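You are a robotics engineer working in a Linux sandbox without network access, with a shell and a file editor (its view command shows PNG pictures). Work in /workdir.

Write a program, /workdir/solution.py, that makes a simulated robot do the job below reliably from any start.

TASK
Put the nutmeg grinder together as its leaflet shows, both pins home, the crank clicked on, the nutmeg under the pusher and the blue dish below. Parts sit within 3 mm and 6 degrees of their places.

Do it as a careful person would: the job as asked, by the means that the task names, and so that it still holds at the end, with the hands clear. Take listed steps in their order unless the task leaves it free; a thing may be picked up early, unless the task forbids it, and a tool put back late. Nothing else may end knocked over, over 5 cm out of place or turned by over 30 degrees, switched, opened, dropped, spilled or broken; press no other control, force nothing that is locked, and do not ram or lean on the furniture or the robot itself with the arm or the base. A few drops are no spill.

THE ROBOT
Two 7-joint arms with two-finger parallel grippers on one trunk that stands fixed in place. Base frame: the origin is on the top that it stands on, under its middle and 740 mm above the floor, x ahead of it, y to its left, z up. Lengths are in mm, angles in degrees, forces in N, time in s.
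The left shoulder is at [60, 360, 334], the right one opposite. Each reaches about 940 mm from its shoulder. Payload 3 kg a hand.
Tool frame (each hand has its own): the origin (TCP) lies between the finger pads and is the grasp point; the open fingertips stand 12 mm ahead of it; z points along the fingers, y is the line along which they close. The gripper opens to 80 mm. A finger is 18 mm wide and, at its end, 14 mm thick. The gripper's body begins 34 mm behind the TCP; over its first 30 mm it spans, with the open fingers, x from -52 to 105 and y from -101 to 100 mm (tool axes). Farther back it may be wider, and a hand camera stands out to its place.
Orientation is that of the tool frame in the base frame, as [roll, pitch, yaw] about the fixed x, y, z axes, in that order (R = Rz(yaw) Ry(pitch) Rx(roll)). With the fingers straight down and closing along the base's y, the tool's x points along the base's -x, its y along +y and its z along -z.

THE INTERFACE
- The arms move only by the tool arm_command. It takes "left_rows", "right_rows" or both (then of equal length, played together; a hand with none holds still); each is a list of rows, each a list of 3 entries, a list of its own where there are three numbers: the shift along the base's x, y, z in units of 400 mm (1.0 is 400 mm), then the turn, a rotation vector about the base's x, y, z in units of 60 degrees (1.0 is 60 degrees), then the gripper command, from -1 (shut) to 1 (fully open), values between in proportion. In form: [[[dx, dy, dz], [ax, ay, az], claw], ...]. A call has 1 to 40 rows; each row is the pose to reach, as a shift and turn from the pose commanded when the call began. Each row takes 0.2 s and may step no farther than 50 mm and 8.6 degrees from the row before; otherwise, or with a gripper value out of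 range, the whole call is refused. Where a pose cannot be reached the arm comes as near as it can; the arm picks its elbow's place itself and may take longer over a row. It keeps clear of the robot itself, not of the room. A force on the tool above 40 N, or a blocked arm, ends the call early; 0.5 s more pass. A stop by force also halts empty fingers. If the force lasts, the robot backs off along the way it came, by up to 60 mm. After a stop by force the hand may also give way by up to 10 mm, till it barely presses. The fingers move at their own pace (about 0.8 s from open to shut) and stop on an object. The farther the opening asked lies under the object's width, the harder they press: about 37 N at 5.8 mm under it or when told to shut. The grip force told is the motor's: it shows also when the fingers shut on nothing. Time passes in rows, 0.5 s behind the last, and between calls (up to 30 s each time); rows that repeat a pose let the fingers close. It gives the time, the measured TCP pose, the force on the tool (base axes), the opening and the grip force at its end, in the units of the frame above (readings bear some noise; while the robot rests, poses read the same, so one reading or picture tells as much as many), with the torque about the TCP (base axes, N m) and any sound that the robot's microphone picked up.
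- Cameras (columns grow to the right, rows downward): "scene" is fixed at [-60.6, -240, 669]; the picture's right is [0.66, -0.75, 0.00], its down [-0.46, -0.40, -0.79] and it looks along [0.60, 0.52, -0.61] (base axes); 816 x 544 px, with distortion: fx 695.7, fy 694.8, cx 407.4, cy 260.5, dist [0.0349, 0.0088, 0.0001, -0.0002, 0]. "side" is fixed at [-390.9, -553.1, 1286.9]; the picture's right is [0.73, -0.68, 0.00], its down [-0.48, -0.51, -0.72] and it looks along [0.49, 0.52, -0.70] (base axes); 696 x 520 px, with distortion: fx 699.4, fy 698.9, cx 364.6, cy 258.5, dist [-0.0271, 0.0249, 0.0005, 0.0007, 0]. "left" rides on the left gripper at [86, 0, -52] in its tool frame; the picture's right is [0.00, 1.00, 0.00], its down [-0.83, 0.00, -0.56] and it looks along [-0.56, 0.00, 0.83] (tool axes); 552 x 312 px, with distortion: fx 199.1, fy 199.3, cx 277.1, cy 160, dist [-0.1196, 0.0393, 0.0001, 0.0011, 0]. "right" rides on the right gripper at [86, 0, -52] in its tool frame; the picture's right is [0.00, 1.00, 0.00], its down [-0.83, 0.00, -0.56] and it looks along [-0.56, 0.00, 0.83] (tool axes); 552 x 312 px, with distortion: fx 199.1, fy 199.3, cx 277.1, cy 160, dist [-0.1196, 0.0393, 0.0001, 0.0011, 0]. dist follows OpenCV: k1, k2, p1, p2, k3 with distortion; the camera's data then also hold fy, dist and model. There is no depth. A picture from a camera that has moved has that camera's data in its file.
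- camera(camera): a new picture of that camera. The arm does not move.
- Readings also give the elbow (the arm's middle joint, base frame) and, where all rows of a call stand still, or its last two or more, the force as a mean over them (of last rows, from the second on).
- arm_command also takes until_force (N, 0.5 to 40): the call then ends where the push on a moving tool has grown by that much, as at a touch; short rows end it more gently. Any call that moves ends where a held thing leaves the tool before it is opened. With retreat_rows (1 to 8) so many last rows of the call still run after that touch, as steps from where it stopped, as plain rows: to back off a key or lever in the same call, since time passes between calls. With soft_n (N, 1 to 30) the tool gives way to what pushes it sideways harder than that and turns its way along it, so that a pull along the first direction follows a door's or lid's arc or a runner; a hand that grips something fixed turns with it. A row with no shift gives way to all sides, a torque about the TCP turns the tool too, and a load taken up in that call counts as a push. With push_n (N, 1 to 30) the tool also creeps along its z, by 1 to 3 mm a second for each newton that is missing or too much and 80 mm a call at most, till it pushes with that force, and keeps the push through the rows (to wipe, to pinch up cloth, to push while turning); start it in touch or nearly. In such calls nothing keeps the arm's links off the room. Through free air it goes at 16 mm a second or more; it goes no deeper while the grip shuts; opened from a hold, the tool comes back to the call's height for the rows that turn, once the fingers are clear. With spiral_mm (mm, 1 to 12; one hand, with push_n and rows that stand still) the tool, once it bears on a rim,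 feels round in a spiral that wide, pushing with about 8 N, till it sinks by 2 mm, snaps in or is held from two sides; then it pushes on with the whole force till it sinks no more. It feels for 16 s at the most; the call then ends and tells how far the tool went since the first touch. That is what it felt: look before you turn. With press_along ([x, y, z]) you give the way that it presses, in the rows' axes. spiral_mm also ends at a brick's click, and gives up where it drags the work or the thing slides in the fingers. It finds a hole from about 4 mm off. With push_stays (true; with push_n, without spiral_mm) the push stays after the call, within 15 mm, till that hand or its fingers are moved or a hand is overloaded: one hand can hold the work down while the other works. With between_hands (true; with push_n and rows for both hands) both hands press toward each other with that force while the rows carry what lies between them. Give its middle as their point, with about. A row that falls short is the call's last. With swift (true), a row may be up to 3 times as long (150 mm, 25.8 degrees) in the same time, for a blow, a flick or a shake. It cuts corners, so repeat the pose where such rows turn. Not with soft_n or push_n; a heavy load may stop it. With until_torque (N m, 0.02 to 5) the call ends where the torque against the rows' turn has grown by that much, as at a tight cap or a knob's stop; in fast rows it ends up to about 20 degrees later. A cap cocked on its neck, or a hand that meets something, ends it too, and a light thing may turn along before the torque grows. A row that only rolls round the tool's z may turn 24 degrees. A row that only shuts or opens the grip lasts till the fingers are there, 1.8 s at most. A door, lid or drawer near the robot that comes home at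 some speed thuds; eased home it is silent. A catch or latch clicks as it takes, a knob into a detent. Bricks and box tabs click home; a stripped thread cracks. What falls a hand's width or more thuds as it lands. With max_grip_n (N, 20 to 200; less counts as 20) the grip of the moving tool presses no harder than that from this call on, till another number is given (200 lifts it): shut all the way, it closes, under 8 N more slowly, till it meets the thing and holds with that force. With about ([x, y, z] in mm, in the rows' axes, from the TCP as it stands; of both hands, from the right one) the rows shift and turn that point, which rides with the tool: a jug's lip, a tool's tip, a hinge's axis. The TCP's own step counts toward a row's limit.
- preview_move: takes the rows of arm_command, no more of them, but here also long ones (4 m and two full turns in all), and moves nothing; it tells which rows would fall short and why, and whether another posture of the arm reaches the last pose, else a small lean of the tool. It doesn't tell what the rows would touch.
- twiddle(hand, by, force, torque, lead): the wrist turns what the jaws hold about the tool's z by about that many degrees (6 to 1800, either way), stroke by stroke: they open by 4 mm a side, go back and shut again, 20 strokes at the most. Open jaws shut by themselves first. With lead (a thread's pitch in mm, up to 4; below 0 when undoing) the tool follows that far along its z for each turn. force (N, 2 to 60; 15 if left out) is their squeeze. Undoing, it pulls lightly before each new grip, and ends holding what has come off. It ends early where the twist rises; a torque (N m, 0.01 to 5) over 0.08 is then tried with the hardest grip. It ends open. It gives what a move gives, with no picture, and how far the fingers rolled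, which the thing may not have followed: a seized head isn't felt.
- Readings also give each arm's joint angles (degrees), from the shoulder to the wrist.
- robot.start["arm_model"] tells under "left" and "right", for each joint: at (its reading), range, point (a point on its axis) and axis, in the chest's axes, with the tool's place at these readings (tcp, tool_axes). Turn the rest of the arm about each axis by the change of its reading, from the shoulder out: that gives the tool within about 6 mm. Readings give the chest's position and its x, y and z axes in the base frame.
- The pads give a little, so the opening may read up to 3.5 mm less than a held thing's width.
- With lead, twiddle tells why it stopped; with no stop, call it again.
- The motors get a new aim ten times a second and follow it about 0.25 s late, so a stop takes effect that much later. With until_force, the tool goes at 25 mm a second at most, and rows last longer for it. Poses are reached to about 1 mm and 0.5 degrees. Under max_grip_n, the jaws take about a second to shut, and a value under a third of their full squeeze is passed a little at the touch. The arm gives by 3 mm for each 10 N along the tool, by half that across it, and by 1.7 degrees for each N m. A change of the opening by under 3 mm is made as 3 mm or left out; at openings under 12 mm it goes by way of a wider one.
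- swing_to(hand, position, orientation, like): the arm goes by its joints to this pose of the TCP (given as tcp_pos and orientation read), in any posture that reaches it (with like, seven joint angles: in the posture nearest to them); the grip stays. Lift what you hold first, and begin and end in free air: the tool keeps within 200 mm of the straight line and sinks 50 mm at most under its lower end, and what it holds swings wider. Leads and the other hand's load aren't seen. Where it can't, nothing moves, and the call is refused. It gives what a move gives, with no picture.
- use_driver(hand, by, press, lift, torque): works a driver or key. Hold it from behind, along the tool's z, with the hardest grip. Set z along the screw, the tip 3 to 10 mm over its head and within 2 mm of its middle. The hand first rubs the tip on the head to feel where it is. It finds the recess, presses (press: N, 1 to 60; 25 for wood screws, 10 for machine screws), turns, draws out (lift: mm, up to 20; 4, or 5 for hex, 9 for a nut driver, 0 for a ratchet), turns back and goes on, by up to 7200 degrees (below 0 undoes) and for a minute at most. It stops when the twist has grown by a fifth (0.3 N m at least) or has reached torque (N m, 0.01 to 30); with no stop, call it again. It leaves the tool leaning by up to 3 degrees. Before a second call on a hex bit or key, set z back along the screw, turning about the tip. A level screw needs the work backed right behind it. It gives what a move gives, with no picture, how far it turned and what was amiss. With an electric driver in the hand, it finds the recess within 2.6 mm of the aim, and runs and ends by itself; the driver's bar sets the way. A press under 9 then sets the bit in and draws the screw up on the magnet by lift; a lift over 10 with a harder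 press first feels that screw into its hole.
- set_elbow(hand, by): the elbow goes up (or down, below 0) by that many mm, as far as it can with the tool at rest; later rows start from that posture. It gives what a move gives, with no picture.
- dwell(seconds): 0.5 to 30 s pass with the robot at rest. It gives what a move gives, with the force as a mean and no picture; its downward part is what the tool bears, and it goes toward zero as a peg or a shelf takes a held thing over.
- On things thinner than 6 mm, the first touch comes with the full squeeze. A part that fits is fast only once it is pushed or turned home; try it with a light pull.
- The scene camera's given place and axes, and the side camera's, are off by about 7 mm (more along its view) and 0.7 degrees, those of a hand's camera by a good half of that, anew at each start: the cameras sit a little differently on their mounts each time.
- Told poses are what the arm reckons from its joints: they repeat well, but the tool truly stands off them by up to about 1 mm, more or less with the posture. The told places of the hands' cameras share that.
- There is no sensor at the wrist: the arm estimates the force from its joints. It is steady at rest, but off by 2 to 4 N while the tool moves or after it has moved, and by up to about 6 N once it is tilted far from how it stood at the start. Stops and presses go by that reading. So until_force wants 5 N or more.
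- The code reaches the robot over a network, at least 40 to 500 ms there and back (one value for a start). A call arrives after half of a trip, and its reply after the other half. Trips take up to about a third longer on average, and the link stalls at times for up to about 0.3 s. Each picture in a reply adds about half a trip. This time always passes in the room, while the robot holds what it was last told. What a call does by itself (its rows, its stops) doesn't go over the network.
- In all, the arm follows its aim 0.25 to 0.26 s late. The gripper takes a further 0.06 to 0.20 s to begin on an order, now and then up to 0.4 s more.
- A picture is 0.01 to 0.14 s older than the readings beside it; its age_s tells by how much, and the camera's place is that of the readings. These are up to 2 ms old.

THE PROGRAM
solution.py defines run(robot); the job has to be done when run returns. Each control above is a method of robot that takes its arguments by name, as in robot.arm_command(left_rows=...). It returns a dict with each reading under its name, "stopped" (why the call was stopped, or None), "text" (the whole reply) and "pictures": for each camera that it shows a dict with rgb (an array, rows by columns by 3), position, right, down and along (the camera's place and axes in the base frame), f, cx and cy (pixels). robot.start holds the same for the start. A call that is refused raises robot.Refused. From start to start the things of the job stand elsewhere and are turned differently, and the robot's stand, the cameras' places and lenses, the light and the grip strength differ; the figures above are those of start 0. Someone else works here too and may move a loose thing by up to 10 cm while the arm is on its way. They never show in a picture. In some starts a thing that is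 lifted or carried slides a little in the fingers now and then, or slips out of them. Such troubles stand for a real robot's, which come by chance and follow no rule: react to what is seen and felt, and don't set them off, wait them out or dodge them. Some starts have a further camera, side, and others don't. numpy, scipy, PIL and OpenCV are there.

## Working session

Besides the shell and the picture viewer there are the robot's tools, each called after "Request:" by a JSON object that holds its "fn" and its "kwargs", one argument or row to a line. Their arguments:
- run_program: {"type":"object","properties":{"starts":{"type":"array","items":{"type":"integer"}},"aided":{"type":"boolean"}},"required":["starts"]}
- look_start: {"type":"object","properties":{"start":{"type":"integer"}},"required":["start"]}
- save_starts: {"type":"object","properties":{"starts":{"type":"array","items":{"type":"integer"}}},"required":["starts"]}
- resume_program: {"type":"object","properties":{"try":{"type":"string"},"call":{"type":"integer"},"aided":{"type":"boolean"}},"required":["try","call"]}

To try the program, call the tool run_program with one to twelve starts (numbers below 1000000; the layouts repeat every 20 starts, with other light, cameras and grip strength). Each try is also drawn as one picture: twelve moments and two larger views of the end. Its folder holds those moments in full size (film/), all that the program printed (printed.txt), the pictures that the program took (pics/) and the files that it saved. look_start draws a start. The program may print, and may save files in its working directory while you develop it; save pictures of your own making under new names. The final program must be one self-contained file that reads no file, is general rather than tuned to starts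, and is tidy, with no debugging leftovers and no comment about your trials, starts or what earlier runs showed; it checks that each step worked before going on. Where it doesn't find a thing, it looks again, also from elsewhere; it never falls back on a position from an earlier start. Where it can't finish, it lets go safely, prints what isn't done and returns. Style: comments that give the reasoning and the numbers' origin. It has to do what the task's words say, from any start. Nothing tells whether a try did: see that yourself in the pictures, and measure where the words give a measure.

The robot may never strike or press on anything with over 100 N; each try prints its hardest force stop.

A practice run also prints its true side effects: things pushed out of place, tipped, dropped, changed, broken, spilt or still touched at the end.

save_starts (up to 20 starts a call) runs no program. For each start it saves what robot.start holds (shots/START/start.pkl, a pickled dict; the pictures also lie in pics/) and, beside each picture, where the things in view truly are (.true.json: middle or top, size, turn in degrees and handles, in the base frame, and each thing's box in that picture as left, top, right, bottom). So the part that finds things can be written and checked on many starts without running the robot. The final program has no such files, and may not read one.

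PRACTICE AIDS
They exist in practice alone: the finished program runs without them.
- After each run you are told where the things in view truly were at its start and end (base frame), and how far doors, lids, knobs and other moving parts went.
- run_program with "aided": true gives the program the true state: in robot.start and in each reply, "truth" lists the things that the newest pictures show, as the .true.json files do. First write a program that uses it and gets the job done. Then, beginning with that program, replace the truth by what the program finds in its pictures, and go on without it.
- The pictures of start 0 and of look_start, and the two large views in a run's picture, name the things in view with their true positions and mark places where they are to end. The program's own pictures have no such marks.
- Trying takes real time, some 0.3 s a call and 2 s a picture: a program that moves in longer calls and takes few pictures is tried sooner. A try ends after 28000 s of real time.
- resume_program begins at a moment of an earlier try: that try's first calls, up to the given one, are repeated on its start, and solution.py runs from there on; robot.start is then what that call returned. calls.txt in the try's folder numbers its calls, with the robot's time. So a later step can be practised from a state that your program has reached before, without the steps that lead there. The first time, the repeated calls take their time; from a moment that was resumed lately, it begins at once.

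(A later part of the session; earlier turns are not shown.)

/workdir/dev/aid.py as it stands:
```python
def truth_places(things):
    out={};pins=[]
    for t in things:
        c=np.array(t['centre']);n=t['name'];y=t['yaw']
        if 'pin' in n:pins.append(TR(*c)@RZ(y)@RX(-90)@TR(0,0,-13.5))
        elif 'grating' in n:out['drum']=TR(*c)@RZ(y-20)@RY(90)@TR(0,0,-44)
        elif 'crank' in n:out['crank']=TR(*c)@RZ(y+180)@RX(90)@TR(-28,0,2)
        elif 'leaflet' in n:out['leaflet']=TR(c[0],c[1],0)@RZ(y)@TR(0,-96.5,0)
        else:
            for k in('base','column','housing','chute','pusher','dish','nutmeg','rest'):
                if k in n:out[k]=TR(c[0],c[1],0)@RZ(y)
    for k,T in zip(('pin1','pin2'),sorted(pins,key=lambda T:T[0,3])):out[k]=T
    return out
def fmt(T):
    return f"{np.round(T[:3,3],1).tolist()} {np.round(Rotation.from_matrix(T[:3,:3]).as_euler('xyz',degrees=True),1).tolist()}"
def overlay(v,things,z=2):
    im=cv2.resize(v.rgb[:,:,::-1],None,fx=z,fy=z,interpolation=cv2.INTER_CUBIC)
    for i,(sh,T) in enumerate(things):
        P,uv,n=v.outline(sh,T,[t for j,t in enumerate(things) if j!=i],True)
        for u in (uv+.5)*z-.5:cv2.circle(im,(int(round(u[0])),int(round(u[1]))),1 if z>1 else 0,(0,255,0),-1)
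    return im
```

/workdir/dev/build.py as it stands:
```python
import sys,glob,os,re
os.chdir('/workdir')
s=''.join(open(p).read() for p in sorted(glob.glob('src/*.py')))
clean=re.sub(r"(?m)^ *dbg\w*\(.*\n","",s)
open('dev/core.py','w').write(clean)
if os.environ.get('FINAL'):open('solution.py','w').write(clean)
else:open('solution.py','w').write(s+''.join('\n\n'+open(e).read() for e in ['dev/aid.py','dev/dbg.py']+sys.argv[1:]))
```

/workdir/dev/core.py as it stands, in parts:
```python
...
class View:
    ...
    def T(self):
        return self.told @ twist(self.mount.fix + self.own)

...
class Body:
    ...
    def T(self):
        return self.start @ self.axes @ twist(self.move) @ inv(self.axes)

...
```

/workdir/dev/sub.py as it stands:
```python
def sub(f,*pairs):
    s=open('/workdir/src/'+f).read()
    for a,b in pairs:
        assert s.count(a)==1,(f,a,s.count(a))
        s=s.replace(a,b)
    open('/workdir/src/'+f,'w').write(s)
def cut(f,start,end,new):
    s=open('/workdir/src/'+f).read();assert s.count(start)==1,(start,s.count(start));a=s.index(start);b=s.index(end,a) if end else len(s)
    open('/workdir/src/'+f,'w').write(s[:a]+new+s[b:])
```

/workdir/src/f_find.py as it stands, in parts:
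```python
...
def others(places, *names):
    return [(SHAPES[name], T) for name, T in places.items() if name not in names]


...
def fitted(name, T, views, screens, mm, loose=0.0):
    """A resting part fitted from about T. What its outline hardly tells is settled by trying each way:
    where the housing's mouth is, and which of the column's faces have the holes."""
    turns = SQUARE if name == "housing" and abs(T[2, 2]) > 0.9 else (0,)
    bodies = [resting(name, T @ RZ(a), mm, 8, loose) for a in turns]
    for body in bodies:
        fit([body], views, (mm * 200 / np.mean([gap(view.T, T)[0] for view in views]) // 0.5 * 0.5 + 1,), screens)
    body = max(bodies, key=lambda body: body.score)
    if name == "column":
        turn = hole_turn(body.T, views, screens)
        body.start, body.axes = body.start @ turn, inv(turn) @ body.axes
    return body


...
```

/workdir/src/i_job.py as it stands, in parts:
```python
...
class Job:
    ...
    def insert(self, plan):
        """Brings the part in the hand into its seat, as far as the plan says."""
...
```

```bash
cd /workdir; cat src/i_job.py
```

```text
# ---------------------------------------------------------------------------
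# The job
# ---------------------------------------------------------------------------

# The table lies in front of the left arm. From 350 mm up, these six camera places (x, y, the hand's
# heading) show all of it twice or more; the differing headings bring out how the camera sits on its hand.
SURVEY = ((250, 170, -20), (440, 150, -90), (620, 170, -170), (620, 350, -180), (440, 350, -110), (260, 360, 0))
TABLE = ((100, -30), (800, 700))
PARKING = {"left": TR(600, 400, 640) @ RY(-40) @ lean(90, 0), "right": TR(460, -260, 320) @ DOWN}
TRIES = 12
# Only where nothing else helps may plans use up nearly half of the hand's 4 mm of air, and then also turn the
# elbow aside. Close to its own foot, the arm gains reach so, above all with its forearm rolled over.
RESORTS = ((0.0, (0,)), (1.8, (0,)), (1.8, (0, 10, -10, 15, -15, 20, -20, 60)))
# Headings (from the base's x) along which a part shows well, and how deep it sits.
SIGHTS = {"pin1": (135, 45, 160), "pin2": (135, 45, 160), "drum": (110, 140, 80), "crank": (30, 60, 0),
          "dish": (130, 90, 170)}
NEAR = 2.0      # mm before a hole's mouth at which a part is lined up
# Where the mouth is tried if a part lands on its rim; the fits leave about half a mm a side.
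PECKS = [(0, 0)] + [(r * np.cos(a), r * np.sin(a)) for r, first in ((0.9, 0), (1.7, 0.5))
                    for a in first + np.pi / 3 * np.array([0, 3, 1, 4, 2, 5])]


class Job:
    def __init__(self, robot):
        self.robot, self.reply = robot, robot.start
        self.places = {}            # the pose of each thing, as last seen
        self.built = ["base"]       # the parts that are on the grinder
        self.lost = set()           # things that are no longer where they were last seen
        self.faint = set()          # things that were missed in a picture though they had not moved
        self.tries = 0              # how often the present step has failed
        self.clicked = False        # whether the crank was heard to snap on
        self.arms = self.left, self.right = [Arm(self, hand, PARKING[hand]) for hand in ("left", "right")]
        self.left.other, self.right.other = self.right, self.left

    def call(self, control, **arguments):
        reply = getattr(self.robot, control)(**arguments)
        if "left_tcp_pos" in reply:     # a picture comes without readings
            self.reply = reply
        self.clicked = self.clicked or "snap" in reply["text"] or "click" in reply["text"]
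        dbg_call(self, control, arguments, reply)
        return reply

    # Looking ---------------------------------------------------------------

    def survey(self, aside=0):
        """Pictures of the whole table; `aside` gives other places to look from."""
        views = []
        for x, y, heading in SURVEY:
            T = lean(heading + 20 * aside, 34)
            T[:3, 3] = np.array([x + 40 * aside, y - 30 * abs(aside), 350]) - (T @ CAMERA)[:3, 3]
            views += self.left.look_from([shifted(T, UP * higher) for higher in (0, 50, 100)])
        if not views:
            raise Trouble("the left arm finds no way to look at the table")
        return views

    def look_at(self, arm, point, heading, slope, reach):
        arm.other.park()
        return arm.look_from(plan_views(arm, self.places, point, heading, slope, reach))

    def calibrate(self, views, reaches):
        """Fits all known things and the cameras' mounts to each other."""
        bodies = {name: resting(name, T, 3, 3) for name, T in self.places.items() if name != "leaflet"}
        for mount in {view.mount for view in views}:
            mount.forget()
        fit(list(bodies.values()), views, reaches, learn=True)
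        self.places.update({name: body.T for name, body in bodies.items()})
        dbg("cal", [a.mount.fix.round(2) for a in self.arms], {n: round(float(b.score), 2) for n, b in bodies.items()})

    def find_everything(self):
        self.places, self.lost, views = {}, set(), []
        for arm in self.arms:
            arm.mount = Mount()
        for aside in (0, 1, -1):
            views += self.survey(aside)
            # Things of a clear colour are found though the camera is unsure; they tell how it sits.
            for names, slack in ((("base", "dish", "chute"), 3.5), (LYING, 1.5)):
                slices = Slices(views, *TABLE, slack)
                for name in names:
                    bodies = [] if name in self.places else candidates(name, slices, self.places, first_pose(name))
                    if bodies and bodies[0].score > (SURE if name in SEATS else LIKELY):
                        self.places[name] = bodies[0].T
                if self.places:
                    self.calibrate(views, (6, 3))
            # The hand goes down for a closer look only when it knows where the leaflet stands.
            for name in SEATS if "leaflet" in self.places else ():
                if name not in self.places:
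                    self.locate(name, candidates(name, slices, self.places, first_pose(name)), dict(self.places), aside)
            missing = [name for name in LYING if name not in self.places]
            if not missing:
                break
        else:
            raise Trouble("not found: " + ", ".join(missing))
        self.places["rest"] = rest_under(self.places)
        self.calibrate(views, (3,))
        # Close, slanting pictures tell a camera's shift from its turn; the right camera is measured here too.
        base = self.places["base"][:3, 3] + UP * 20
        for heading in (60, 170):
            views += self.look_at(self.left, base, heading, 55, 170)
        self.calibrate(views, (3,))
        for nearer, heading, slope, reach in ((90, 0, 90, 300), (0, 40, 55, 190), (0, 130, 60, 190)):
            views += self.look_at(self.right, base - [0, nearer, 0], heading, slope, reach)
            self.calibrate(views, (12, 6, 3) if reach == 300 else (6, 3))
        # Pictures from before and after a thing was moved don't belong in one fit.
        for view in views:
            self.watch(view)
        if "base" in self.lost:
            raise Trouble("the base has moved between the pictures")

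    def watch(self, view):
        """Notes the things on the table that should show in a picture, but don't."""
        for name in {"base", *self.steps_left()} - {self.left.load, self.right.load} - self.faint:
            _, uv, across = view.outline(SHAPES[name], self.places[name], others(self.places, name))
            enough = {"nutmeg": 15, "base": 120}.get(name, 50)
            if len(uv) > enough and view.match(uv, across, 3, 1.5)[1].mean() < ABSENT:
                self.lost.add(name)
                dbg("MISSED", name, len(uv), view.match(uv, across, 3, 1.5)[1].mean().round(2))

    def look_round(self, aside=0):
        """Looks whether all things are where they were, and searches for those that are not."""
        views = self.survey(aside)
        for name in {"base", *self.steps_left()} - {self.left.load, self.right.load}:
            body = self.grinder(3) if name == "base" else resting(name, self.places[name], 3, 4)
            fit([body], views, (3,), others(self.places, *(self.built if name == "base" else [name])))
            dbg("  still", name, round(body.score, 2), body.points)
            if body.score < LIKELY:
                self.lost.add(name)
                continue
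            if name in self.lost:
                self.lost.remove(name)
                self.faint.add(name)
            self.relocate(name, body.T)
        for more in (0, 1, -1):
            if self.lost:
                views += self.survey(aside + more) if more else []
                self.search(views, aside + more, bool(more))
        if self.lost:
            raise Trouble("not found: " + ", ".join(sorted(self.lost)))

    def search(self, views, aside, thorough):
        """Looks for the lost things on the table. The part whose turn it is may also have fallen into its seat."""
        slices = Slices(views, *TABLE, 1.5)
        for name in sorted(self.lost):
            known = without(self.places, [*self.lost, *(self.built if name == "base" else [])])
            bodies = candidates(name, slices, known, flat_poses(name))
            bodies += candidates(name, slices, known, leaning_poses(name), 4)[:8] if thorough else []
            if self.locate(name, sorted(bodies, key=lambda body: -body.score), known, aside):
                self.lost.remove(name)
            elif [name] == self.steps_left()[:1] and np.hypot(*(self.seat(name) - self.places[name])[:2, 3]) < 50:
                self.lost.remove(name)
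                self.built.append(name)
                last, self.places[name] = self.places[name], self.seat(name)
                try:
                    self.inspect(name, self.left, least=LIKELY)
                except Trouble:
                    self.places[name] = last

    def locate(self, name, bodies, known, aside):
        """Looks from three sides at the places where a part seemed to be from afar, and under that where it was
        lost, till it shows well near one of them. Notes its pose and tells whether it did."""
        before, tried, fallen = dict(self.places), [], name in self.lost
        spots = [body.T for body in bodies if body.score > 0.25]
        if fallen:
            last = pose(middle_of(name, self.places[name]) * [1, 1, 0]) @ LYING[name][0][0]
            spots.insert(int(bool(bodies) and bodies[0].score > LIKELY), last)
        dbg("locate", name, [(round(float(b.score), 2), middle_of(name, b.T).round().tolist()) for b in bodies[:4]])
        while spots and len(tried) < 4:
            T = spots.pop(0)
            point = middle_of(name, T)
            if any(np.linalg.norm(point - other) < 40 for other in tried):
                continue
            tried.append(point)
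            self.relocate(name, T)      # so that the hand keeps clear of it
            views = [view for heading, slope in ((160, 55), (90, 70), (20, 55))
                     for view in self.look_at(self.left, point, heading + 25 * aside, slope, 200)]
            body = views and recognised(name, Slices(views, point[:2] - 120, point[:2] + 120, 1.5), known, fallen)
            dbg("  close", point.round(), len(views), body and (round(float(body.score), 2), middle_of(name, body.T).round().tolist()))
            dbg_true(name, point)
            if body and np.linalg.norm(middle_of(name, body.T) - point) < 50:
                self.relocate(name, body.T)
                dbg("refound", name, fmt(body.T))
                return True
            spots = [body.T] + spots if body else spots
        self.places = before
        return False

    def relocate(self, name, T):
        """Notes a part's new pose; what is built on it goes along."""
        poses = {name: T}
        for other in self.built[1:]:
            if SEATS[other].taker in poses:
                poses[other] = T @ inv(self.places[name]) @ self.places[other]
        self.places.update(poses)

    def grinder(self, mm):
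        base = self.places["base"]
        return Body([(name, inv(base) @ self.places[name]) for name in self.built], base, (mm, mm, 0, 0, 0, 0.75 * mm))

    def see_grinder(self, views):
        """Corrects the place of the grinder as a whole, if enough of it shows."""
        body = self.grinder(2)
        fit([body], views, (4, 2), others(self.places, *self.built))
        dbg("  grinder", body.move.round(1), round(body.score, 2), body.points)
        if body.points > 120:
            if body.score < ABSENT:
                self.lost.add("base")
                raise Trouble("the grinder is not where it was")
            self.relocate("base", body.T)
        dbg_seen(self, 'base')

    def see_part(self, name, views, mm, degrees, along=0.0):
        """Corrects the pose of a part on the grinder, where the joints' play lets it lean. `along` is how far
        it may be from there on the way in. Tells how well it was seen."""
        T, way, screens = self.places[name], self.way_in(name), others(self.places, name)
        axes = inv(T) @ pose(middle_of(name, T), self.places["base"][:3, :3])
        sigma = np.maximum([mm, mm, 0.4], np.abs(way @ (T @ axes)[:3, :3]) * along)
        starts = [T] + [shifted(self.seat(name), -way * short) for short in range(0, 29, 4) if name in PUSHED]
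        if name == "drum":      # far out, it tips over the lip of the housing's mouth, as its 3 mm of play allow
            lip = self.places["housing"] @ TR(24.8, 0, AXLE_Z - 23.5)
            starts += [lip @ RY(np.degrees(3 / (50 - short))) @ inv(lip) @ shifted(self.seat(name), -way * short)
                       for short in range(24, 40, 4)]
        bodies = [Body([(name, EYE4)], S, (*sigma, degrees, degrees, degrees), axes) for S in starts]
        if name == "crank":     # friction stops its swing up to some 15 degrees from plumb
            bodies = [Body([(name, EYE4)], T @ RZ(a), (mm, mm, along, degrees, degrees, 6))
                      for a in (0, 7, -7, 14, -14, 21, -21)]
        for body in bodies:
            fit([body], views, (2 * max(mm, along) + 1, 2), screens)
        # Where the pictures leave it open, the part is taken to be where the hand has left it.
        body = max(bodies, key=lambda body: body.score + 0.07 * (body is bodies[0] and name in PUSHED))
        dbg("  part", name, body.move.round(1), round(body.score, 2), body.points, round(painted(name, body.T, views, screens), 2))
        if body.points < (12 if name == "nutmeg" else 35):
            return 0.0
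        # Edges between faces of one strong colour hardly show from close by, but the colour does. The drum's
        # holes offer edges for any outline, so in the chute only the nutmeg's colour counts.
        colour = painted(name, body.T, views, screens)
        by_edges = body.score - {"nutmeg": 1, "drum": 0.2 * (1 - colour)}.get(name, 0)
        score = max(by_edges, SURE * colour * (len(views) > 1))
        if score > ABSENT:
            self.relocate(name, body.T)
        dbg_seen(self, name)
        return score

    def way_in(self, name):
        return self.places[SEATS[name].taker][:3, :3] @ SEATS[name].way

    def see_load(self, arm, view):
        """Corrects how the part lies in the fingers, and notes whether it has slid there.

        The hand's own camera hardly tells how far away the part is, so the fit keeps close to the pose in
        which it was taken. A slide shows in that its edges leave the pixels where they last were; the
        changing background alone spoils up to a third of them."""
        arm.check_load()
        if arm.marks and len(arm.marks[0]) > 10:
            offset, weight = view.match(*arm.marks, 0, 0.7)
            stayed = ((np.abs(offset) < 0.6) & (weight > 0.15)).mean()
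            arm.slid = bool(arm.slid or stayed < 0.5)
            dbg("  stayed", round(stayed, 2), len(offset), "SLID" * int(stayed < 0.5))
        screens = others(self.places, arm.load)
< truncated lines 260-502 >
...(seat[:3, 2] @ T[:3, 2], -1, 1)))
        middle, way = SHAPES[name].tri.mean((0, 1)) * (name != "crank"), self.way_in(name)
        off = apply(seat, middle) - apply(T, middle)
        degrees = slant if name in (*PUSHED, "dish", "nutmeg") else gap(seat, T)[1]
        return off @ way, np.linalg.norm(np.cross(off, way)), degrees

    def steps_left(self):
        return [name for name in SEATS if name not in self.built]

    def dare(self, resort):
        for arm in self.arms:
            arm.daring, arm.swivels = RESORTS[resort]

    def clear_for(self, planner, site):
        """What a planner gives for the present places, once the robot has confirmed its reach. If it gives
        nothing, loose parts are set aside, with the base's `site` kept free. None if that is no help."""
        for resort in range(len(RESORTS)):
            self.dare(resort)
            for _ in range(14):
                if self.lost:
                    self.look_round()
                plan = planner(self.places)
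                if plan is None:
                    aside = plan_aside(self.arms, planner, self.places, self.steps_left(), site)
                    if aside is None:
                        break
                    if self.confirmed(aside):
                        self.shift(aside)
                elif plan is True or self.confirmed(plan):
                    return plan
        return None

    def plan(self, planner, site):
        """As clear_for; but where no hand can take a part that is in the way, that is freed for the next try."""
        plan = self.clear_for(planner, site)
        if plan:
            return plan
        stuck = blockers(planner, self.places, self.steps_left()) or ()
        for name in stuck:
            self.nudge(name)
        self.drag_grinder(stuck)
        raise Trouble("the hands have no room for it")

    def nudge(self, name):
        """Slides a part out of a corner where no hand can take it. It may turn or topple on the way, so it has to
        be found anew."""
        ways = list(ways_out(self.arms, name, self.places))
        push = self.choose(lambda arm: plan_nudges(arm, name, self.places, ways))
        dbg("nudge", name, push and (push.arm.hand, round(push.margin, 1), fmt(push.pose), push.way.round(1)))
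        if push:
            arm = push.arm
            if arm.reach_in(push):
                arm.push(push.way, NUDGE + 5, 9)
                self.places[name] = shifted(self.places[name], (arm.T - push.pose)[:3, 3])
            self.lost.add(name)
            arm.move(arm.T @ TR(0, 0, -BACK), 8)
            raise Trouble(f"the {name} lay where no hand could take it")

    def drag_grinder(self, stuck):
        """Moves the grinder away from parts that lie too close to it, holding it by its topmost part if that is
        pinned. Lifted by 9 mm, of which the arm's give takes 4, it trails only the base's far edge, and lags by
        the 7 mm of play in its joints."""
        if self.built[-1] in ("column", "housing"):
            return
        handle = next(name for name in ("housing", "column", "base") if name in self.built)
        sites = list(better_sites(self.arms, self.built, stuck, self.places))
        push = self.choose(lambda arm: plan_drags(arm, handle, self.built, self.places, sites))
        dbg("drag", handle, len(sites), push and (push.arm.hand, round(push.margin, 1), fmt(push.pose), push.way.round(1)))
        base = self.places["base"]
        if push and self.clear_for(lambda places: has_lane(base, push.way, without(places, self.built)) or None,
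                                   shifted(base, push.way)):
            arm = push.arm
            arm.other.park()
            if arm.reach_in(push):
                arm.fingers(0)
                for shift in (UP * 9, UP * 9 + push.way + 7 * unit(push.way), push.way):
                    arm.move(shifted(push.pose, shift), 3)
                    dbg("  dragged", fmt(arm.T), arm.width, arm.force().round(1))
                arm.fingers(push.opening)
                self.relocate("base", shifted(self.places["base"], push.way))
            self.lost.update(["base", *stuck])
            arm.move(arm.T @ TR(0, 0, -BACK), 8)
            raise Trouble("the grinder stood in the way")

    def confirmed(self, plan):
        return all(plan.arm.reaches(T @ plan.grasp) for T in (plan.lying, plan.goal.pose))

    def make_room(self):
        """Turns the base to face the hands, and moves parts that could not be reached when their turn comes."""
        self.dare(0)
        site = plan_site(self.arms, self.places)
        if site is not None:
            self.shift(self.plan(lambda places: plan_shift(self.arms, "base", site, places), site))
        for name in SEATS:
            self.plan(lambda places: True if lack(self.arms, [name], places) < UNDOABLE else None, self.places["base"])

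    def bring(self, name):
        """Takes a part to its seat, or as near to it as the fingers can go, and lets go of it."""
        plan = self.plan(lambda places: plan_step(self.arms, name, places), self.places["base"])
        arm, way = plan.arm, self.way_in(name)
        self.take(plan)
        try:
            self.insert(plan)
            if name == "crank":
                self.click(arm)
        except Trouble:
            out = plan.goal.length + 12 - (plan.goal.pose - arm.T @ arm.grip)[:3, 3] @ way
            # The part is drawn out for another try. If it holds fast, it is left there and looked at.
            begun = arm.load and out > 0 and gap(arm.T @ arm.grip, plan.goal.pose)[0] < plan.goal.length + 30
            if not begun or arm.feel_to(shifted(arm.T, -way * out), -way, 7):
                raise
        self.let_go(arm)
        self.built.append(name)
        self.places[name] = shifted(self.seat(name), -way * plan.goal.short * (way[2] > -0.5))
        return arm

    def see_facing(self, name):
        """Column and housing sit in their seats any way round, but the pins need the holes to face the front, and
        the drum needs the housing's mouth over the recess. So these are looked at squarely before a pin goes in."""
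        T, heading = self.places[name], yaw_of(self.places["base"]) + (90 if name == "column" else 150)
        views = self.look_at(self.left, apply(T, [0, 0, 55]), heading, 35, 160)
        dbg_facing(self, name, views)
        seen = fitted(name, T, views, others(self.places, name), 1).T if views else T
        if gap(seen, T)[1] > 45:
            self.places[name] = seen

    def straighten_crank(self):
        """Friction stops the crank's swing up to 18 degrees from plumb. The drum, whose rim is easier to get at,
        turns it the rest of the way."""
        for _ in range(3):
            axle = self.places["housing"] @ TR(0, 0, AXLE_Z)
            _, y, z = (inv(axle) @ self.places["crank"] @ BALL)[:3, 3]
            angle = np.degrees(np.arctan2(y, -z))
            spin = axle @ RX(-angle) @ inv(axle)
            push = abs(angle) > 2.5 and self.choose(lambda arm: plan_turns(arm, self.places, spin))
            dbg("  plumb", round(angle, 1), push and (push.arm.hand, round(push.margin, 1), fmt(push.pose)))
            if not push:
                return
            arm = push.arm
            if arm.reach_in(push):
                arm.fingers(0)
                dbg("  rim", arm.width, arm.force().round(1))
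                arm.rows(line(arm.T, spin @ arm.T, angle=2) + [spin @ arm.T])
                arm.fingers(push.opening)
                self.places["crank"] = self.seat("crank")
            arm.move(arm.T @ TR(0, 0, -BACK), 8)
            self.inspect("crank", arm)

    def see_tower(self, views, name):
        self.see_grinder(views)
        for part in ("column", "housing"):
            if part in self.built and part != name:
                self.see_part(part, views, 1.5, 1.2)
        return self.see_part(name, views, 1.2, 1.5, 2.5)

    def is_home(self, name):
        """Sideways, the seat leaves a part no more than its play, and the nutmeg may roll to the chute's wall; so
        what counts is how deep it sits. Pictures tell a height less well than a length, but there the part's weight
        helps it home. The dish alone lies loose. The crank is free to turn."""
        short, aside, degrees = self.misfit(name)
        return name == "nutmeg" or (-6 < short < (3.5 if SEATS[name].way[2] else 2.1)
                                    and aside < (2.6 if name == "dish" else 5)
                                    and degrees < (25 if name == "crank" else 4.5))

    def inspect(self, name, arm, home=True, least=ABSENT):
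        """Sees how a part sits on the grinder: from where the hand is, and while in doubt from more sides."""
        views, expected = [arm.look()], self.places[name]
        middle = middle_of(name, expected)
        for heading in [*SIGHTS.get(name, (90, 150, 30)), None]:
            self.relocate(name, expected)
            score = self.see_tower(views, name)
            dbg("  seen", name, round(score, 2), np.round(self.misfit(name), 1), self.reply["time"])
            if heading is None or (score > LIKELY and (self.is_home(name) or not home or len(views) > 1)):
                break
            slope = 85 if name == "nutmeg" else 35
            views += self.look_at(self.left, middle, yaw_of(self.places["base"]) + heading, slope, 150)
        for view in views:
            self.watch(view)
        if score < least:
            self.built.remove(name)
            self.lost.add(name)
            raise Trouble(f"the {name} is not seen on the grinder")

    def do_step(self, name):
        pushed = name in PUSHED
        self.inspect(name, self.left if name in self.built else self.bring(name), home=not pushed)
        for _ in range(3 * pushed):
            self.inspect(name, self.push_home(name))
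            if self.is_home(name):
                break
        if name in ("column", "housing"):
            self.see_facing(name)
        if name == "crank":
            self.straighten_crank()
        dbg("done", name, np.round(self.misfit(name), 1), self.reply["time"])
        if not self.is_home(name):
            # A loose part is taken out and put in anew, unless it bears others.
            if not pushed and name != "crank" and all(SEATS[other].taker != name for other in self.built[1:]):
                self.built.remove(name)
            short, aside, degrees = self.misfit(name)
            raise Trouble(f"it sits {short:.1f} mm short, {aside:.1f} mm aside and {degrees:.1f} degrees askew")

    def put_back(self, arm):
        """Sets down what a hand holds: where it came from, or else on the nearest free spot."""
        name, rest = arm.load, without(self.places, [arm.load])
        spots = table_spots(name, {**rest, name: arm.source}, ROUND, 30, nearest_rest(name, arm.source))
        spots = sorted(spots[has_air(name, spots, rest)], key=lambda T: sum(gap(T, arm.source)))
        if is_laid_out(name, arm.source) and air_round(name, arm.source, without(rest, ["rest"]), 1)[0] > 0:
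            spots.insert(0, arm.source)
        arm.other.park()
        for T in spots[:300]:
            tool = T @ inv(arm.grip)
            high = shifted(tool, UP * (17 + SLIDE))
            if arm.can_be_at(tool, load=False) and arm.can_be_at(high) and arm.way_to(high) is not None:
                return self.set_down(arm, T)
        raise Trouble(f"there is no place to set the {name} down")

    def recover(self):
        """Empties the hands and looks at all things anew. If something has moved, that must be found before
        anything is set down, unless the load is the base, which would fill the picture."""
        for arm in self.arms:
            # A part that has slipped lies somewhere under the fingers.
            back = arm.T @ TR(0, 0, -BACK)
            if not arm.load and not arm.swivel and arm.T[2, 3] < 150 and arm.can_be_at(back):
                arm.move(back, 8)
        for arm in self.arms:
            if arm.load:
                if self.lost and arm.load != "base":
                    self.look_round()
                self.put_back(arm)
        self.look_round((self.tries - 1) % 2)

    def attempt(self, what, step, *arguments):
        """Does a step. If it fails, all is looked at anew, the hands are emptied, and it is tried again."""
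        for self.tries in range(TRIES):
            try:
                if self.tries and step != self.find_everything:
                    self.recover()
                return step(*arguments)
            except (Trouble, self.robot.Refused) as trouble:
                print(f"{what}: {trouble}")
                dbg("TROUBLE", what, trouble, self.calls)
        raise Trouble(f"{what} failed {TRIES} times")

    def review(self):
        """Later steps may have disturbed earlier ones, so the finished grinder is looked at from three sides. Gives the
        parts in doubt. Column and housing are right if their pins are home, and the pusher hides the nutmeg."""
        middle, front = apply(self.places["housing"], [0, 0, 30]), yaw_of(self.places["base"])
        views = [view for heading in (140, 90, 50)
                 for view in self.look_at(self.left, middle, front + heading, 30, 190)]
        doubts = []
        for name in ("pin1", "pin2", "drum", "crank", "chute", "pusher", "dish"):
            score = self.see_tower(views, name)
            dbg("  review", name, round(score, 2), np.round(self.misfit(name), 1))
            if score < ABSENT or not self.is_home(name) or self.misfit(name)[2] > 4.5:
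                doubts.append(name)
        return doubts

    def work(self):
        # The left hand may start over the leaflet, so it first draws back toward the table's front.
        self.right.park()
        self.left.move(shifted(self.left.T, [0, -60, max(0, 310 - self.left.T[2, 3])]))
        self.attempt("looking", self.find_everything)
        dbg_truth(self)
        self.attempt("making room", self.make_room)
        for name in SEATS:
            self.attempt(name, self.do_step, name)
        for name in self.attempt("last look", self.review):
            self.attempt(name, self.do_step, name)

    def clear_hands(self):
        """Leaves both hands empty and away from the work, whatever has gone before."""
        def lower(arm):
            arm.push(-UP, arm.T[2, 3], 8)
            self.let_go(arm)

        for arm in self.arms:
            for step in (self.put_back, self.put_back, lower):
                if arm.load:
                    with suppress(Trouble, self.robot.Refused):
                        step(arm)
        for arm in self.arms * 2:
            with suppress(Trouble, self.robot.Refused):
                arm.park()


def run(robot):
    job = Job(robot)
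    try:
        job.work()
    except (Trouble, robot.Refused) as trouble:
        print(f"Not finished: {trouble}. Still to be put in: {', '.join(job.steps_left()) or 'nothing'}.")
    job.clear_hands()
    dbg_end(job)
```

```bash
cd /workdir; grep -n "fitted(" src/*.py; sed -n 258,505p src/i_job.py
```

```text
src/f_find.py:184:def fitted(name, T, views, screens, mm, loose=0.0):
src/f_find.py:238:        body = fitted(name, T, slices.views, screens, mm, loose)
src/i_job.py:624:        seen = fitted(name, T, views, others(self.places, name), 1).T if views else T
            dbg("  stayed", round(stayed, 2), len(offset), "SLID" * int(stayed < 0.5))
        screens = others(self.places, arm.load)
        body = Body([(arm.load, EYE4)], arm.taken, (0.5, 0.3, 0.5, 0.5, 0.4, 0.5), inv(arm.taken), held=True)
        fit([body], [view], (4, 2), screens)
        dbg("  load", arm.load, body.move.round(1), round(body.score, 2), body.points, arm.width)
        arm.grip = body.T
        self.places[arm.load] = arm.T @ arm.grip
        _, uv, across = view.outline(SHAPES[arm.load], self.places[arm.load], screens, True)
        offset, weight = view.match(uv, across, 3, 1.5) if len(uv) else (np.zeros(0),) * 2
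        arm.marks = (uv + offset[:, None] * across)[weight > 0.3], across[weight > 0.3]
        dbg_held(arm)

    # Handling --------------------------------------------------------------

    def take(self, plan):
        name, arm = plan.name, plan.arm
        dbg("take", name, arm.hand, round(plan.margin, 1), plan.goal.short, fmt(plan.lying @ plan.grasp), "->", fmt(plan.goal.pose @ plan.grasp))
        arm.other.park()
        T = plan.lying @ plan.grasp
        swivel = plan_takes(arm, T[None], plan.width, solids_of(self.places, but=[name]))[1][0]
        arm.travel(T @ TR(0, 0, -BACK), min(plan.width + GAPE, 80), swivel)
        view = arm.look()
        self.watch(view)
        body = resting(name, plan.lying, 3, 4)
        fit([body], [view], (14, 5, 2), others(self.places, name))
        dbg("  before", body.move.round(1), round(body.score, 2), body.points)
        if body.score < ABSENT * (0.7 if name in self.faint else 1) or gap(body.T, plan.lying)[0] > 6:
            self.lost.add(name)
        if self.lost:
            raise Trouble("not where it was: " + ", ".join(sorted(self.lost)))
        self.places[name] = arm.source = body.T
        T = body.T @ plan.grasp
        # The fingers come down 3 mm beside the crank's arm, and only then move up to it.
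        above = shifted(T, -3 * body.T[:3, 2] * (name == "crank")) @ TR(0, 0, -BACK)
        arm.settle(above)
        if not arm.feel_to(T):
            arm.move(above, 10)
            raise Trouble(f"the fingers met something on their way to the {name}")
        arm.fingers(0)
        dbg("  grip", arm.width, arm.force().round(1), arm.read("joint angles"))
        if not -5 < arm.width - plan.width < 3:
            arm.fingers(min(plan.width + GAPE, 80))
            arm.move(above, 10)
            raise Trouble(f"the fingers did not get the {name}")
        arm.load, arm.held_width, arm.marks, arm.slid = name, arm.width, None, False
        arm.grip = arm.taken = inv(arm.T) @ body.T
        self.see_load(arm, arm.look())
        # A part that sits askew on the grinder has to come out of its seat first.
        seated = name in SEATS and name not in PUSHED and gap(body.T, self.seat(name))[0] < 20
        arm.move(shifted(arm.T, UP * (LIFT + SEATS[name].depth if seated else LIFT)), 5)
        self.see_load(arm, arm.look())

    def let_go(self, arm):
        self.places[arm.load] = arm.T @ arm.grip
        arm.load = None
        arm.fingers(arm.held_width + SLACKEN)
        arm.move(arm.T @ TR(0, 0, -BACK), 8)

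    def set_down(self, arm, T):
        """Puts the part in the hand on the table at T."""
        name = arm.load
        arm.come_over(shifted(T @ inv(arm.grip), UP * 17))
        # The base weighs 16 N, and the table should have taken most of that before the fingers open. As in
        # feel_to, a stop well above the table counts only when it comes twice.
        height, (beyond, force) = np.inf, (10, 14) if name == "base" else (4, 6)
        while 3 < (arm.T @ arm.grip - T)[2, 3] < height - 1.5:
            height = (arm.T @ arm.grip - T)[2, 3]
            arm.push(-UP, height + beyond, force)
        dbg("  down", fmt(arm.T @ arm.grip), arm.force().round(1))
        self.let_go(arm)
        body, view = resting(name, T, 3, 4), arm.look()
        fit([body], [view], (10, 4, 2), others(self.places, name))
        dbg("  stands", body.move.round(1), round(body.score, 2))
        self.places[name] = body.T
        self.watch(view)
        if body.score < ABSENT:
            self.lost.add(name)
            raise Trouble(f"the {name} is not where it was set down")

    def shift(self, plan):
        self.take(plan)
        self.set_down(plan.arm, plan.goal.pose)

    def line_up(self, plan, before):
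        """Holds the part `before` mm short of where it is to be let go, by a picture that shows both it and
        what takes it, so that the errors of arm and camera drop out. Gives the tool's pose at that goal."""
        name, arm, taker = plan.name, plan.arm, SEATS[plan.name].taker
        for _ in range(3):
            view = arm.look()
            self.see_load(arm, view)
            # After a slide its pose is known to some mm only, so it is better taken anew.
            if arm.slid and name != "nutmeg" and self.tries < 5:
                raise Trouble(f"the {name} has slid in the fingers")
            self.see_grinder([view])
            self.watch(view)
            if taker != "base":
                self.see_part(taker, [view], 0.8, 0.7)
            way = self.way_in(name)
            T = shifted(self.places[taker] @ plan.goal.seat @ inv(arm.grip), -way * plan.goal.short)
            off = gap(arm.T @ arm.grip, shifted(T, -way * before) @ arm.grip)
            if not arm.can_be_at(T, load=False):
                raise Trouble(f"the hand has no room to bring the {name} in")
            arm.settle(shifted(T, -way * before))
            if off[0] < 2 and off[1] < 1.5:
                break
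        return T

    def insert(self, plan):
        """Brings the part in the hand into its seat, as far as the plan says."""
        name, arm, goal = plan.name, plan.arm, plan.goal
        arm.come_over(shifted(goal.pose @ inv(arm.grip), entry(goal)))
        self.line_up(plan, goal.length + 8)
        if name == "crank":
            self.back_up(plan)
        T = self.line_up(plan, goal.length + NEAR + 1)
        way = self.way_in(name)
        sides = unit(np.cross(way, [0.3, 0.3, 1] if abs(way[2]) < 0.5 else self.places["base"][:3, 1]))
        sides = np.array([sides, np.cross(way, sides)])

        def left_to_go():
            return (T[:3, 3] - arm.T[:3, 3]) @ way

        # Parts that stand in their seats are pressed on it. Where one only has to be far enough in, a
        # push must stay under the 9 N that tip the grinder.
        beyond = 0 if goal.short or name == "crank" else 9
        start, landed = goal.length + NEAR, 0.0
        for k, peck in enumerate(PECKS):
            on_rim = name in ("chute", "pusher") and landed > goal.length - 3
            if not (on_rim and self.corner_first(arm, shifted(T, -way * landed), k)):
                arm.settle(shifted(T, peck @ sides - way * start))
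            arm.push(way, left_to_go() + beyond, 8 if way[2] < -0.5 else 6)
            landed = left_to_go()
            dbg("  peck", k, bool(self.reply["stopped"]), round(left_to_go(), 1), (sides @ (arm.T[:3, 3] - T[:3, 3])).round(1), arm.force().round(1))
            if landed < -6:
                raise Trouble(f"the {name} met no seat")
            if landed < (4.5 if name == "crank" else np.clip(goal.length / 4, 2.5, 5)):
                return
            start = landed + 3 if landed > goal.length - 3 else min(landed + 3, goal.length + NEAR)
            arm.rows([shifted(arm.T, -way * (start - landed))] * 2)
            if k % 4 == 0 and start > goal.length - 3:
                T = self.line_up(plan, start)
        raise Trouble(f"the {name} does not go in")

    def corner_first(self, arm, T, k):
        """Starts a square part that lands on its seat's rim with the tool at T; tells whether there was room to.

        These parts have no chamfer and half a mm of play. Tilted by 7 degrees, the k-th corner dips 2.2 mm into
        the mouth while the others are still above the rim. Moved outward, it finds the two walls, and the tower
        yields to it. Set upright there, the part has all the play on its far sides."""
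        corner = T @ arm.grip @ RZ(45 + 90 * k) @ TR(np.hypot(*SHAPES[arm.load].solids[0][1][:2]), 0, 0)
        stages = (-2.2, 2.5, 7), (-2.2, -2.2, 7), (2, -2.2, 7), (2, -2.2, 0), (1, -4, 0), (0, -5, 0)
        poses = [corner @ TR(out, 0, up) @ RY(tilt) @ inv(corner) @ T for out, up, tilt in stages]
        if not arm.can_be_at(poses[0], load=False):
            return False
        arm.move(poses[0], 2)
        arm.settle(poses[0])
        arm.rows([S for A, B in zip(poses, poses[1:]) for S in line(A, B, 1, 1) + [B]], until_force=8)
        dbg("  corner", self.reply["stopped"], untwist(inv(corner) @ arm.T @ inv(T) @ corner).round(1))
        return True

    def choose(self, planner):
        """The best of the hand poses that a planner gives for either arm, or None."""
        for resort in [0] * 6 + [1] * 6:
            self.dare(resort)
            push = best_of(push._replace(worth=push.worth - cost)
                           for arm, cost in zip(self.arms, (0, 4)) for push in planner(arm))
            if push and push.arm.reaches(push.pose):
                return push
        return None

    def push_home(self, name):
        """Pushes a pin or the drum the last of its way with the fingertips; gives the arm that did it."""
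        way = self.way_in(name)
        short = max((self.seat(name) - self.places[name])[:3, 3] @ way, 0) + 2
        push = self.choose(lambda arm: plan_pushes(arm, name, self.places, short))
        if not push:
            raise Trouble(f"no hand has room to push the {name} home")
        arm, T = push.arm, push.pose
        arm.travel(shifted(T, -way * (short + 25)), push.opening)
        arm.move(shifted(T, -way * (short + 6)), 5)
        arm.settle(shifted(T, -way * (short + 6)))
        # The tower gives way by up to 12 mm before it pushes back, so the push goes on past the seat, in
        # steps with the force read at rest.
        free = None
        for _ in range(int(short + 18)):
            self.call("arm_command", **arm.step(way))
            free = arm.force() @ way if free is None else free
            dbg("  push", round((arm.T[:3, 3] - T[:3, 3]) @ way, 1), round(free - arm.force() @ way, 1))
            if free - arm.force() @ way > 6:
                break
        left = (T[:3, 3] - arm.T[:3, 3]) @ way
        dbg("  pushed", arm.hand, round(-left, 1), round(free - arm.force() @ way, 1), "from", round(short, 1))
        self.call("arm_command", **arm.step(-way * 4))
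        if name == "drum":
            arm.move(shifted(T, -way * max(left + 2, -2)), 3)
            arm.fingers(OFF_RIM)
        arm.move(shifted(T, -way * (short + 25)), 4)
        self.places[name] = shifted(self.seat(name), -way * max(left - 1, 0))
        return arm

    def back_up(self, plan):
        """Sets the other hand's fingertips 2 mm before the drum's rim, since the crank would push it out."""
        arm, helper, way = plan.arm, plan.arm.other, self.way_in("drum")
        self.dare(1)
        pushes = plan_pushes(helper, "drum", without(self.places, ["crank"]), 0)
        passed = [arm.read("joint angles"), arm.chain.solve(plan.goal.pose @ inv(arm.grip))[0][0]]
        push = pushes and backstop(arm, passed, pushes)
        if not push:
            raise Trouble("no hand has room to hold the drum in")
        helper.travel(shifted(push.pose, -way * 25), push.opening)
        helper.move(shifted(push.pose, -way * 2), 4)
        helper.settle(shifted(push.pose, -way * 2))

    def click(self, arm):
        """Both hands close in till the crank snaps on, which takes 10 to 18 N. Its arm levers the hand round by a
        degree for each 7 N; that is taken back step by step, or the hub would jam askew."""
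        helper, way, start = arm.other, self.way_in("crank"), arm.T
        free, pressed, self.clicked = arm.force() @ way, 0, False
        for _ in range(16):
            reply = self.call("arm_command", **arm.step(way, untwist(start @ inv(arm.T))[3:]), **helper.step(-way))
            pressed = free - arm.force() @ way
            dbg("  click", self.clicked, round(pressed, 1), round(helper.force() @ way, 1), fmt(inv(self.places["housing"]) @ arm.T @ arm.grip))
            if self.clicked or pressed > 25 or reply["stopped"]:
                break
        # Each arm gives by up to 4 mm for 10 N; that is taken back before anything lets go.
        ease = 0.3 * max(pressed, 0) + 0.5
        self.call("arm_command", **arm.step(-way * ease), **helper.step(way * ease))
        helper.fingers(OFF_RIM)
        self.call("arm_command", **helper.step(way * 8))
        with suppress(Trouble):
            helper.move(shifted(helper.T, way * 17), 4)
            helper.park()
        if not self.clicked:
            raise Trouble("the crank did not click")

    # Steps -----------------------------------------------------------------

    def seat(self, name):
        return self.places[SEATS[name].taker] @ (HANGING if name == "crank" else SEATS[name].pose)

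    def misfit(self, name):
        """How far a part is from its seat: mm along the way in and across it, and degrees other than about a
        round part's axis."""
        seat, T = self.seat(name), self.places[name]
        slant = np.degrees(np.arccos(np.clip(seat[:3, 2] @ T[:3, 2], -1, 1)))
        middle, way = SHAPES[name].tri.mean((0, 1)) * (name != "crank"), self.way_in(name)
        off = apply(seat, middle) - apply(T, middle)
        degrees = slant if name in (*PUSHED, "dish", "nutmeg") else gap(seat, T)[1]
```

```bash
cd /workdir/dev; export OMP_NUM_THREADS=1 OPENBLAS_NUM_THREADS=1; python3 lg.py 72_12 | cut -c1-3000
```

```text
[(0, '6 '), (1, '9 '), (2, '12 '), (3, '14 '), (4, '17 '), (5, '22 '), (6, '26 cal [array([ 1.57'), (7, '31 cal [array([ 1.57'), (8, '38 cal [array([ 1.17'), (9, '42 cal [array([ 1.18'), (10, '48 cal [array([ 1.19'), (11, '56 take column'), (12, '64 take column'), (13, '66 take column'), (14, '68 take column'), (15, '71 take column'), (16, '74 take column'), (17, '77 take column'), (18, '86 take column'), (19, '92 take column'), (20, '97 TROUBLE column'), (21, '100 TROUBLE column'), (22, '103 TROUBLE column'), (23, '105 TROUBLE column'), (24, '110 TROUBLE column'), (25, '113 TROUBLE column'), (26, '118 take column'), (27, '126 take column'), (28, '128 take column'), (29, '134 take column'), (30, '138 take column'), (31, '146 take column'), (32, '148 take column'), (33, '150 take column'), (34, '153 take column'), (35, '156 take column'), (36, '159 take column'), (37, '167 take column'), (38, '172 take column'), (39, '179 take pin1'), (40, '187 take pin1'), (41, '189 take pin1'), (42, '191 take pin1'), (43, '194 take pin1'), (44, '197 take pin1'), (45, '200 take pin1'), (46, '209 take pin1'), (47, '229 take pin1'), (48, '234 take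 housing'), (49, '242 take housing'), (50, '244 take housing'), (51, '246 take housing'), (52, '249 take housing'), (53, '252 take housing'), (54, '255 take housing'), (55, '262 take housing'), (56, '281 take housing'), (57, '300 take housing'), (58, '321 take housing'), (59, '325 take housing'), (60, '329 TROUBLE housing'), (61, '332 TROUBLE housing'), (62, '335 TROUBLE housing'), (63, '337 TROUBLE housing'), (64, '340 TROUBLE housing'), (65, '345 TROUBLE housing'), (66, '349 take housing'), (67, '357 take housing'), (68, '359 take housing'), (69, '365 take housing'), (70, '370 take housing'), (71, '378 take housing'), (72, '380 take housing'), (73, '385 take housing'), (74, '388 take housing'), (75, '391 take housing'), (76, '394 take housing'), (77, '404 take housing'), (78, '409 take housing'), (79, '414 TROUBLE housing'), (80, '417 TROUBLE housing'), (81, '420 TROUBLE housing'), (82, '422 TROUBLE housing'), (83, '424 TROUBLE housing'), (84, '427 TROUBLE housing'), (85, '431 take housing'), (86, '439 take housing'), (87, '441 take housing'), (88, '448 take housing'), (89, '454 take housing'), (90, '462 take housing'), (91, '464 take housing'), (92, '468 take housing'), (93, '471 take housing'), (94, '474 take housing'), (95, '477 take housing'), (96, '487 take housing'), (97, '491 take housing'), (98, '495 TROUBLE housing'), (99, '497 TROUBLE housing'), (100, '500 TROUBLE housing'), (101, '502 TROUBLE housing'), (102, '505 TROUBLE housing'), (103, '510 TROUBLE housing'), (104, '514 take housing'), (105, '522 take housing'), (106, '524 take housing'), (107, '530 take housing'), (108, '535 take housing'), (109, '543 take housing'), (110, '545 take housing'), (111, '550 take housing'), (112, '553 take housing'), (113, '556 take housing'), (114, '559 take housing'), (115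, '568 take housing'), (116, '573 take housing'), (11
```

```bash
cd /workdir/dev; export OMP_NUM_THREADS=1 OPENBLAS_NUM_THREADS=1; python3 lg.py 72_12 59,78 2 raw
```

```text
(no output)
```

View /workdir/pics/a.png

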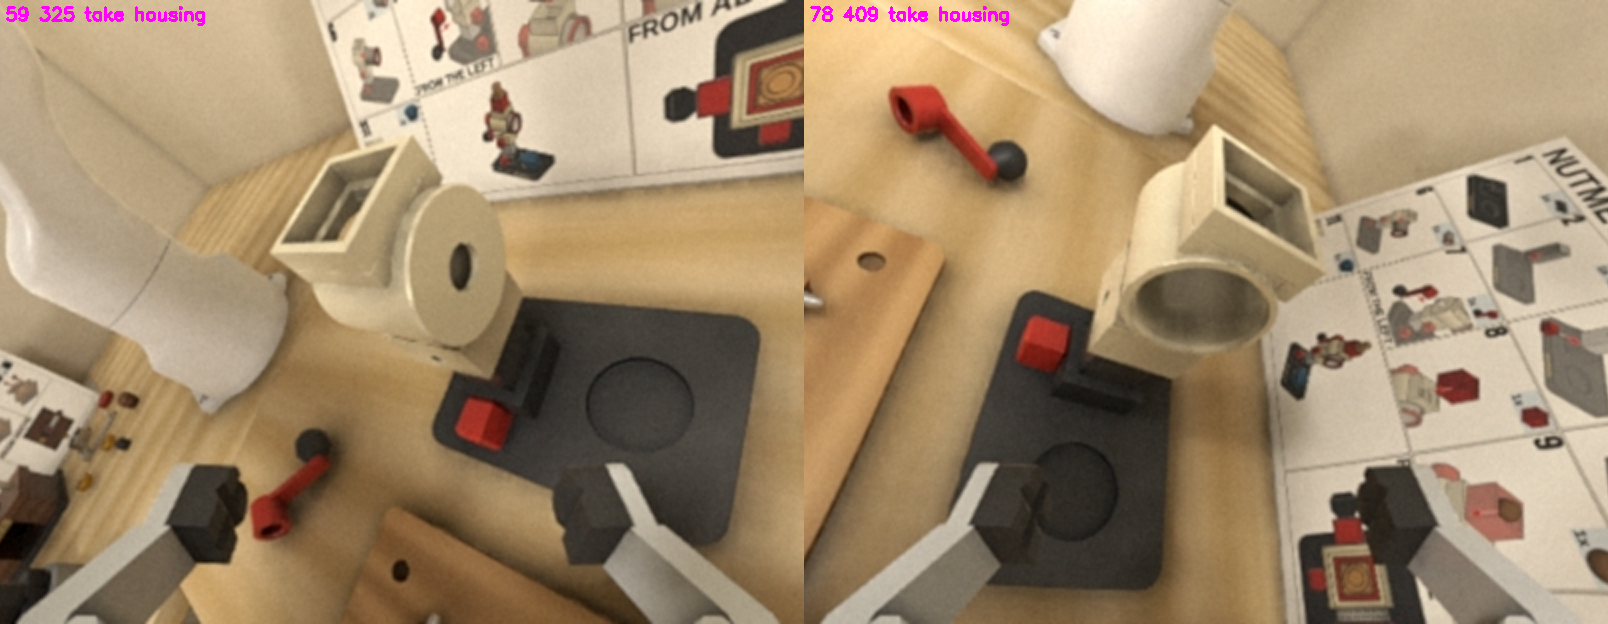

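```bash
cd /workdir; cat > /tmp/e1.py <<'EOF'
import sys; sys.path.insert(0,'/workdir/dev')
from sub import *
sub('f_find.py',
('''def fitted(name, T, views, screens, mm, loose=0.0):
    """A resting part fitted from about T. What its outline hardly tells is settled by trying each way:
    where the housing's mouth is, and which of the column's faces have the holes."""''',
'''def fitted(name, T, views, screens, mm, loose=0.0, lead=0.0):
    """A resting part fitted from about T. What its outline hardly tells is settled by trying each way: which of
    the column's faces have the holes, and where the housing's mouth is; for that, T's own way has a `lead`."""'''),
('''    body = max(bodies, key=lambda body: body.score)
    if name == "column":''','''    body = max(bodies, key=lambda body: body.score + lead * (body is bodies[0]))
    if name == "column":'''))
sub('i_job.py',
('''        seen = fitted(name, T, views, others(self.places, name), 1).T if views else T
''','''        # Seen from its mouth, the housing fits either way round within 0.02; a closed end there loses by 0.09.
        seen = fitted(name, T, views, others(self.places, name), 1, lead=0.05).T if views else T
'''))
EOF
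python3 /tmp/e1.py; python3 dev/build.py; python3 dev/lint.py
```

```text
unused def run
undefined set()
2588 lines; >120: 0 >130: 0
```

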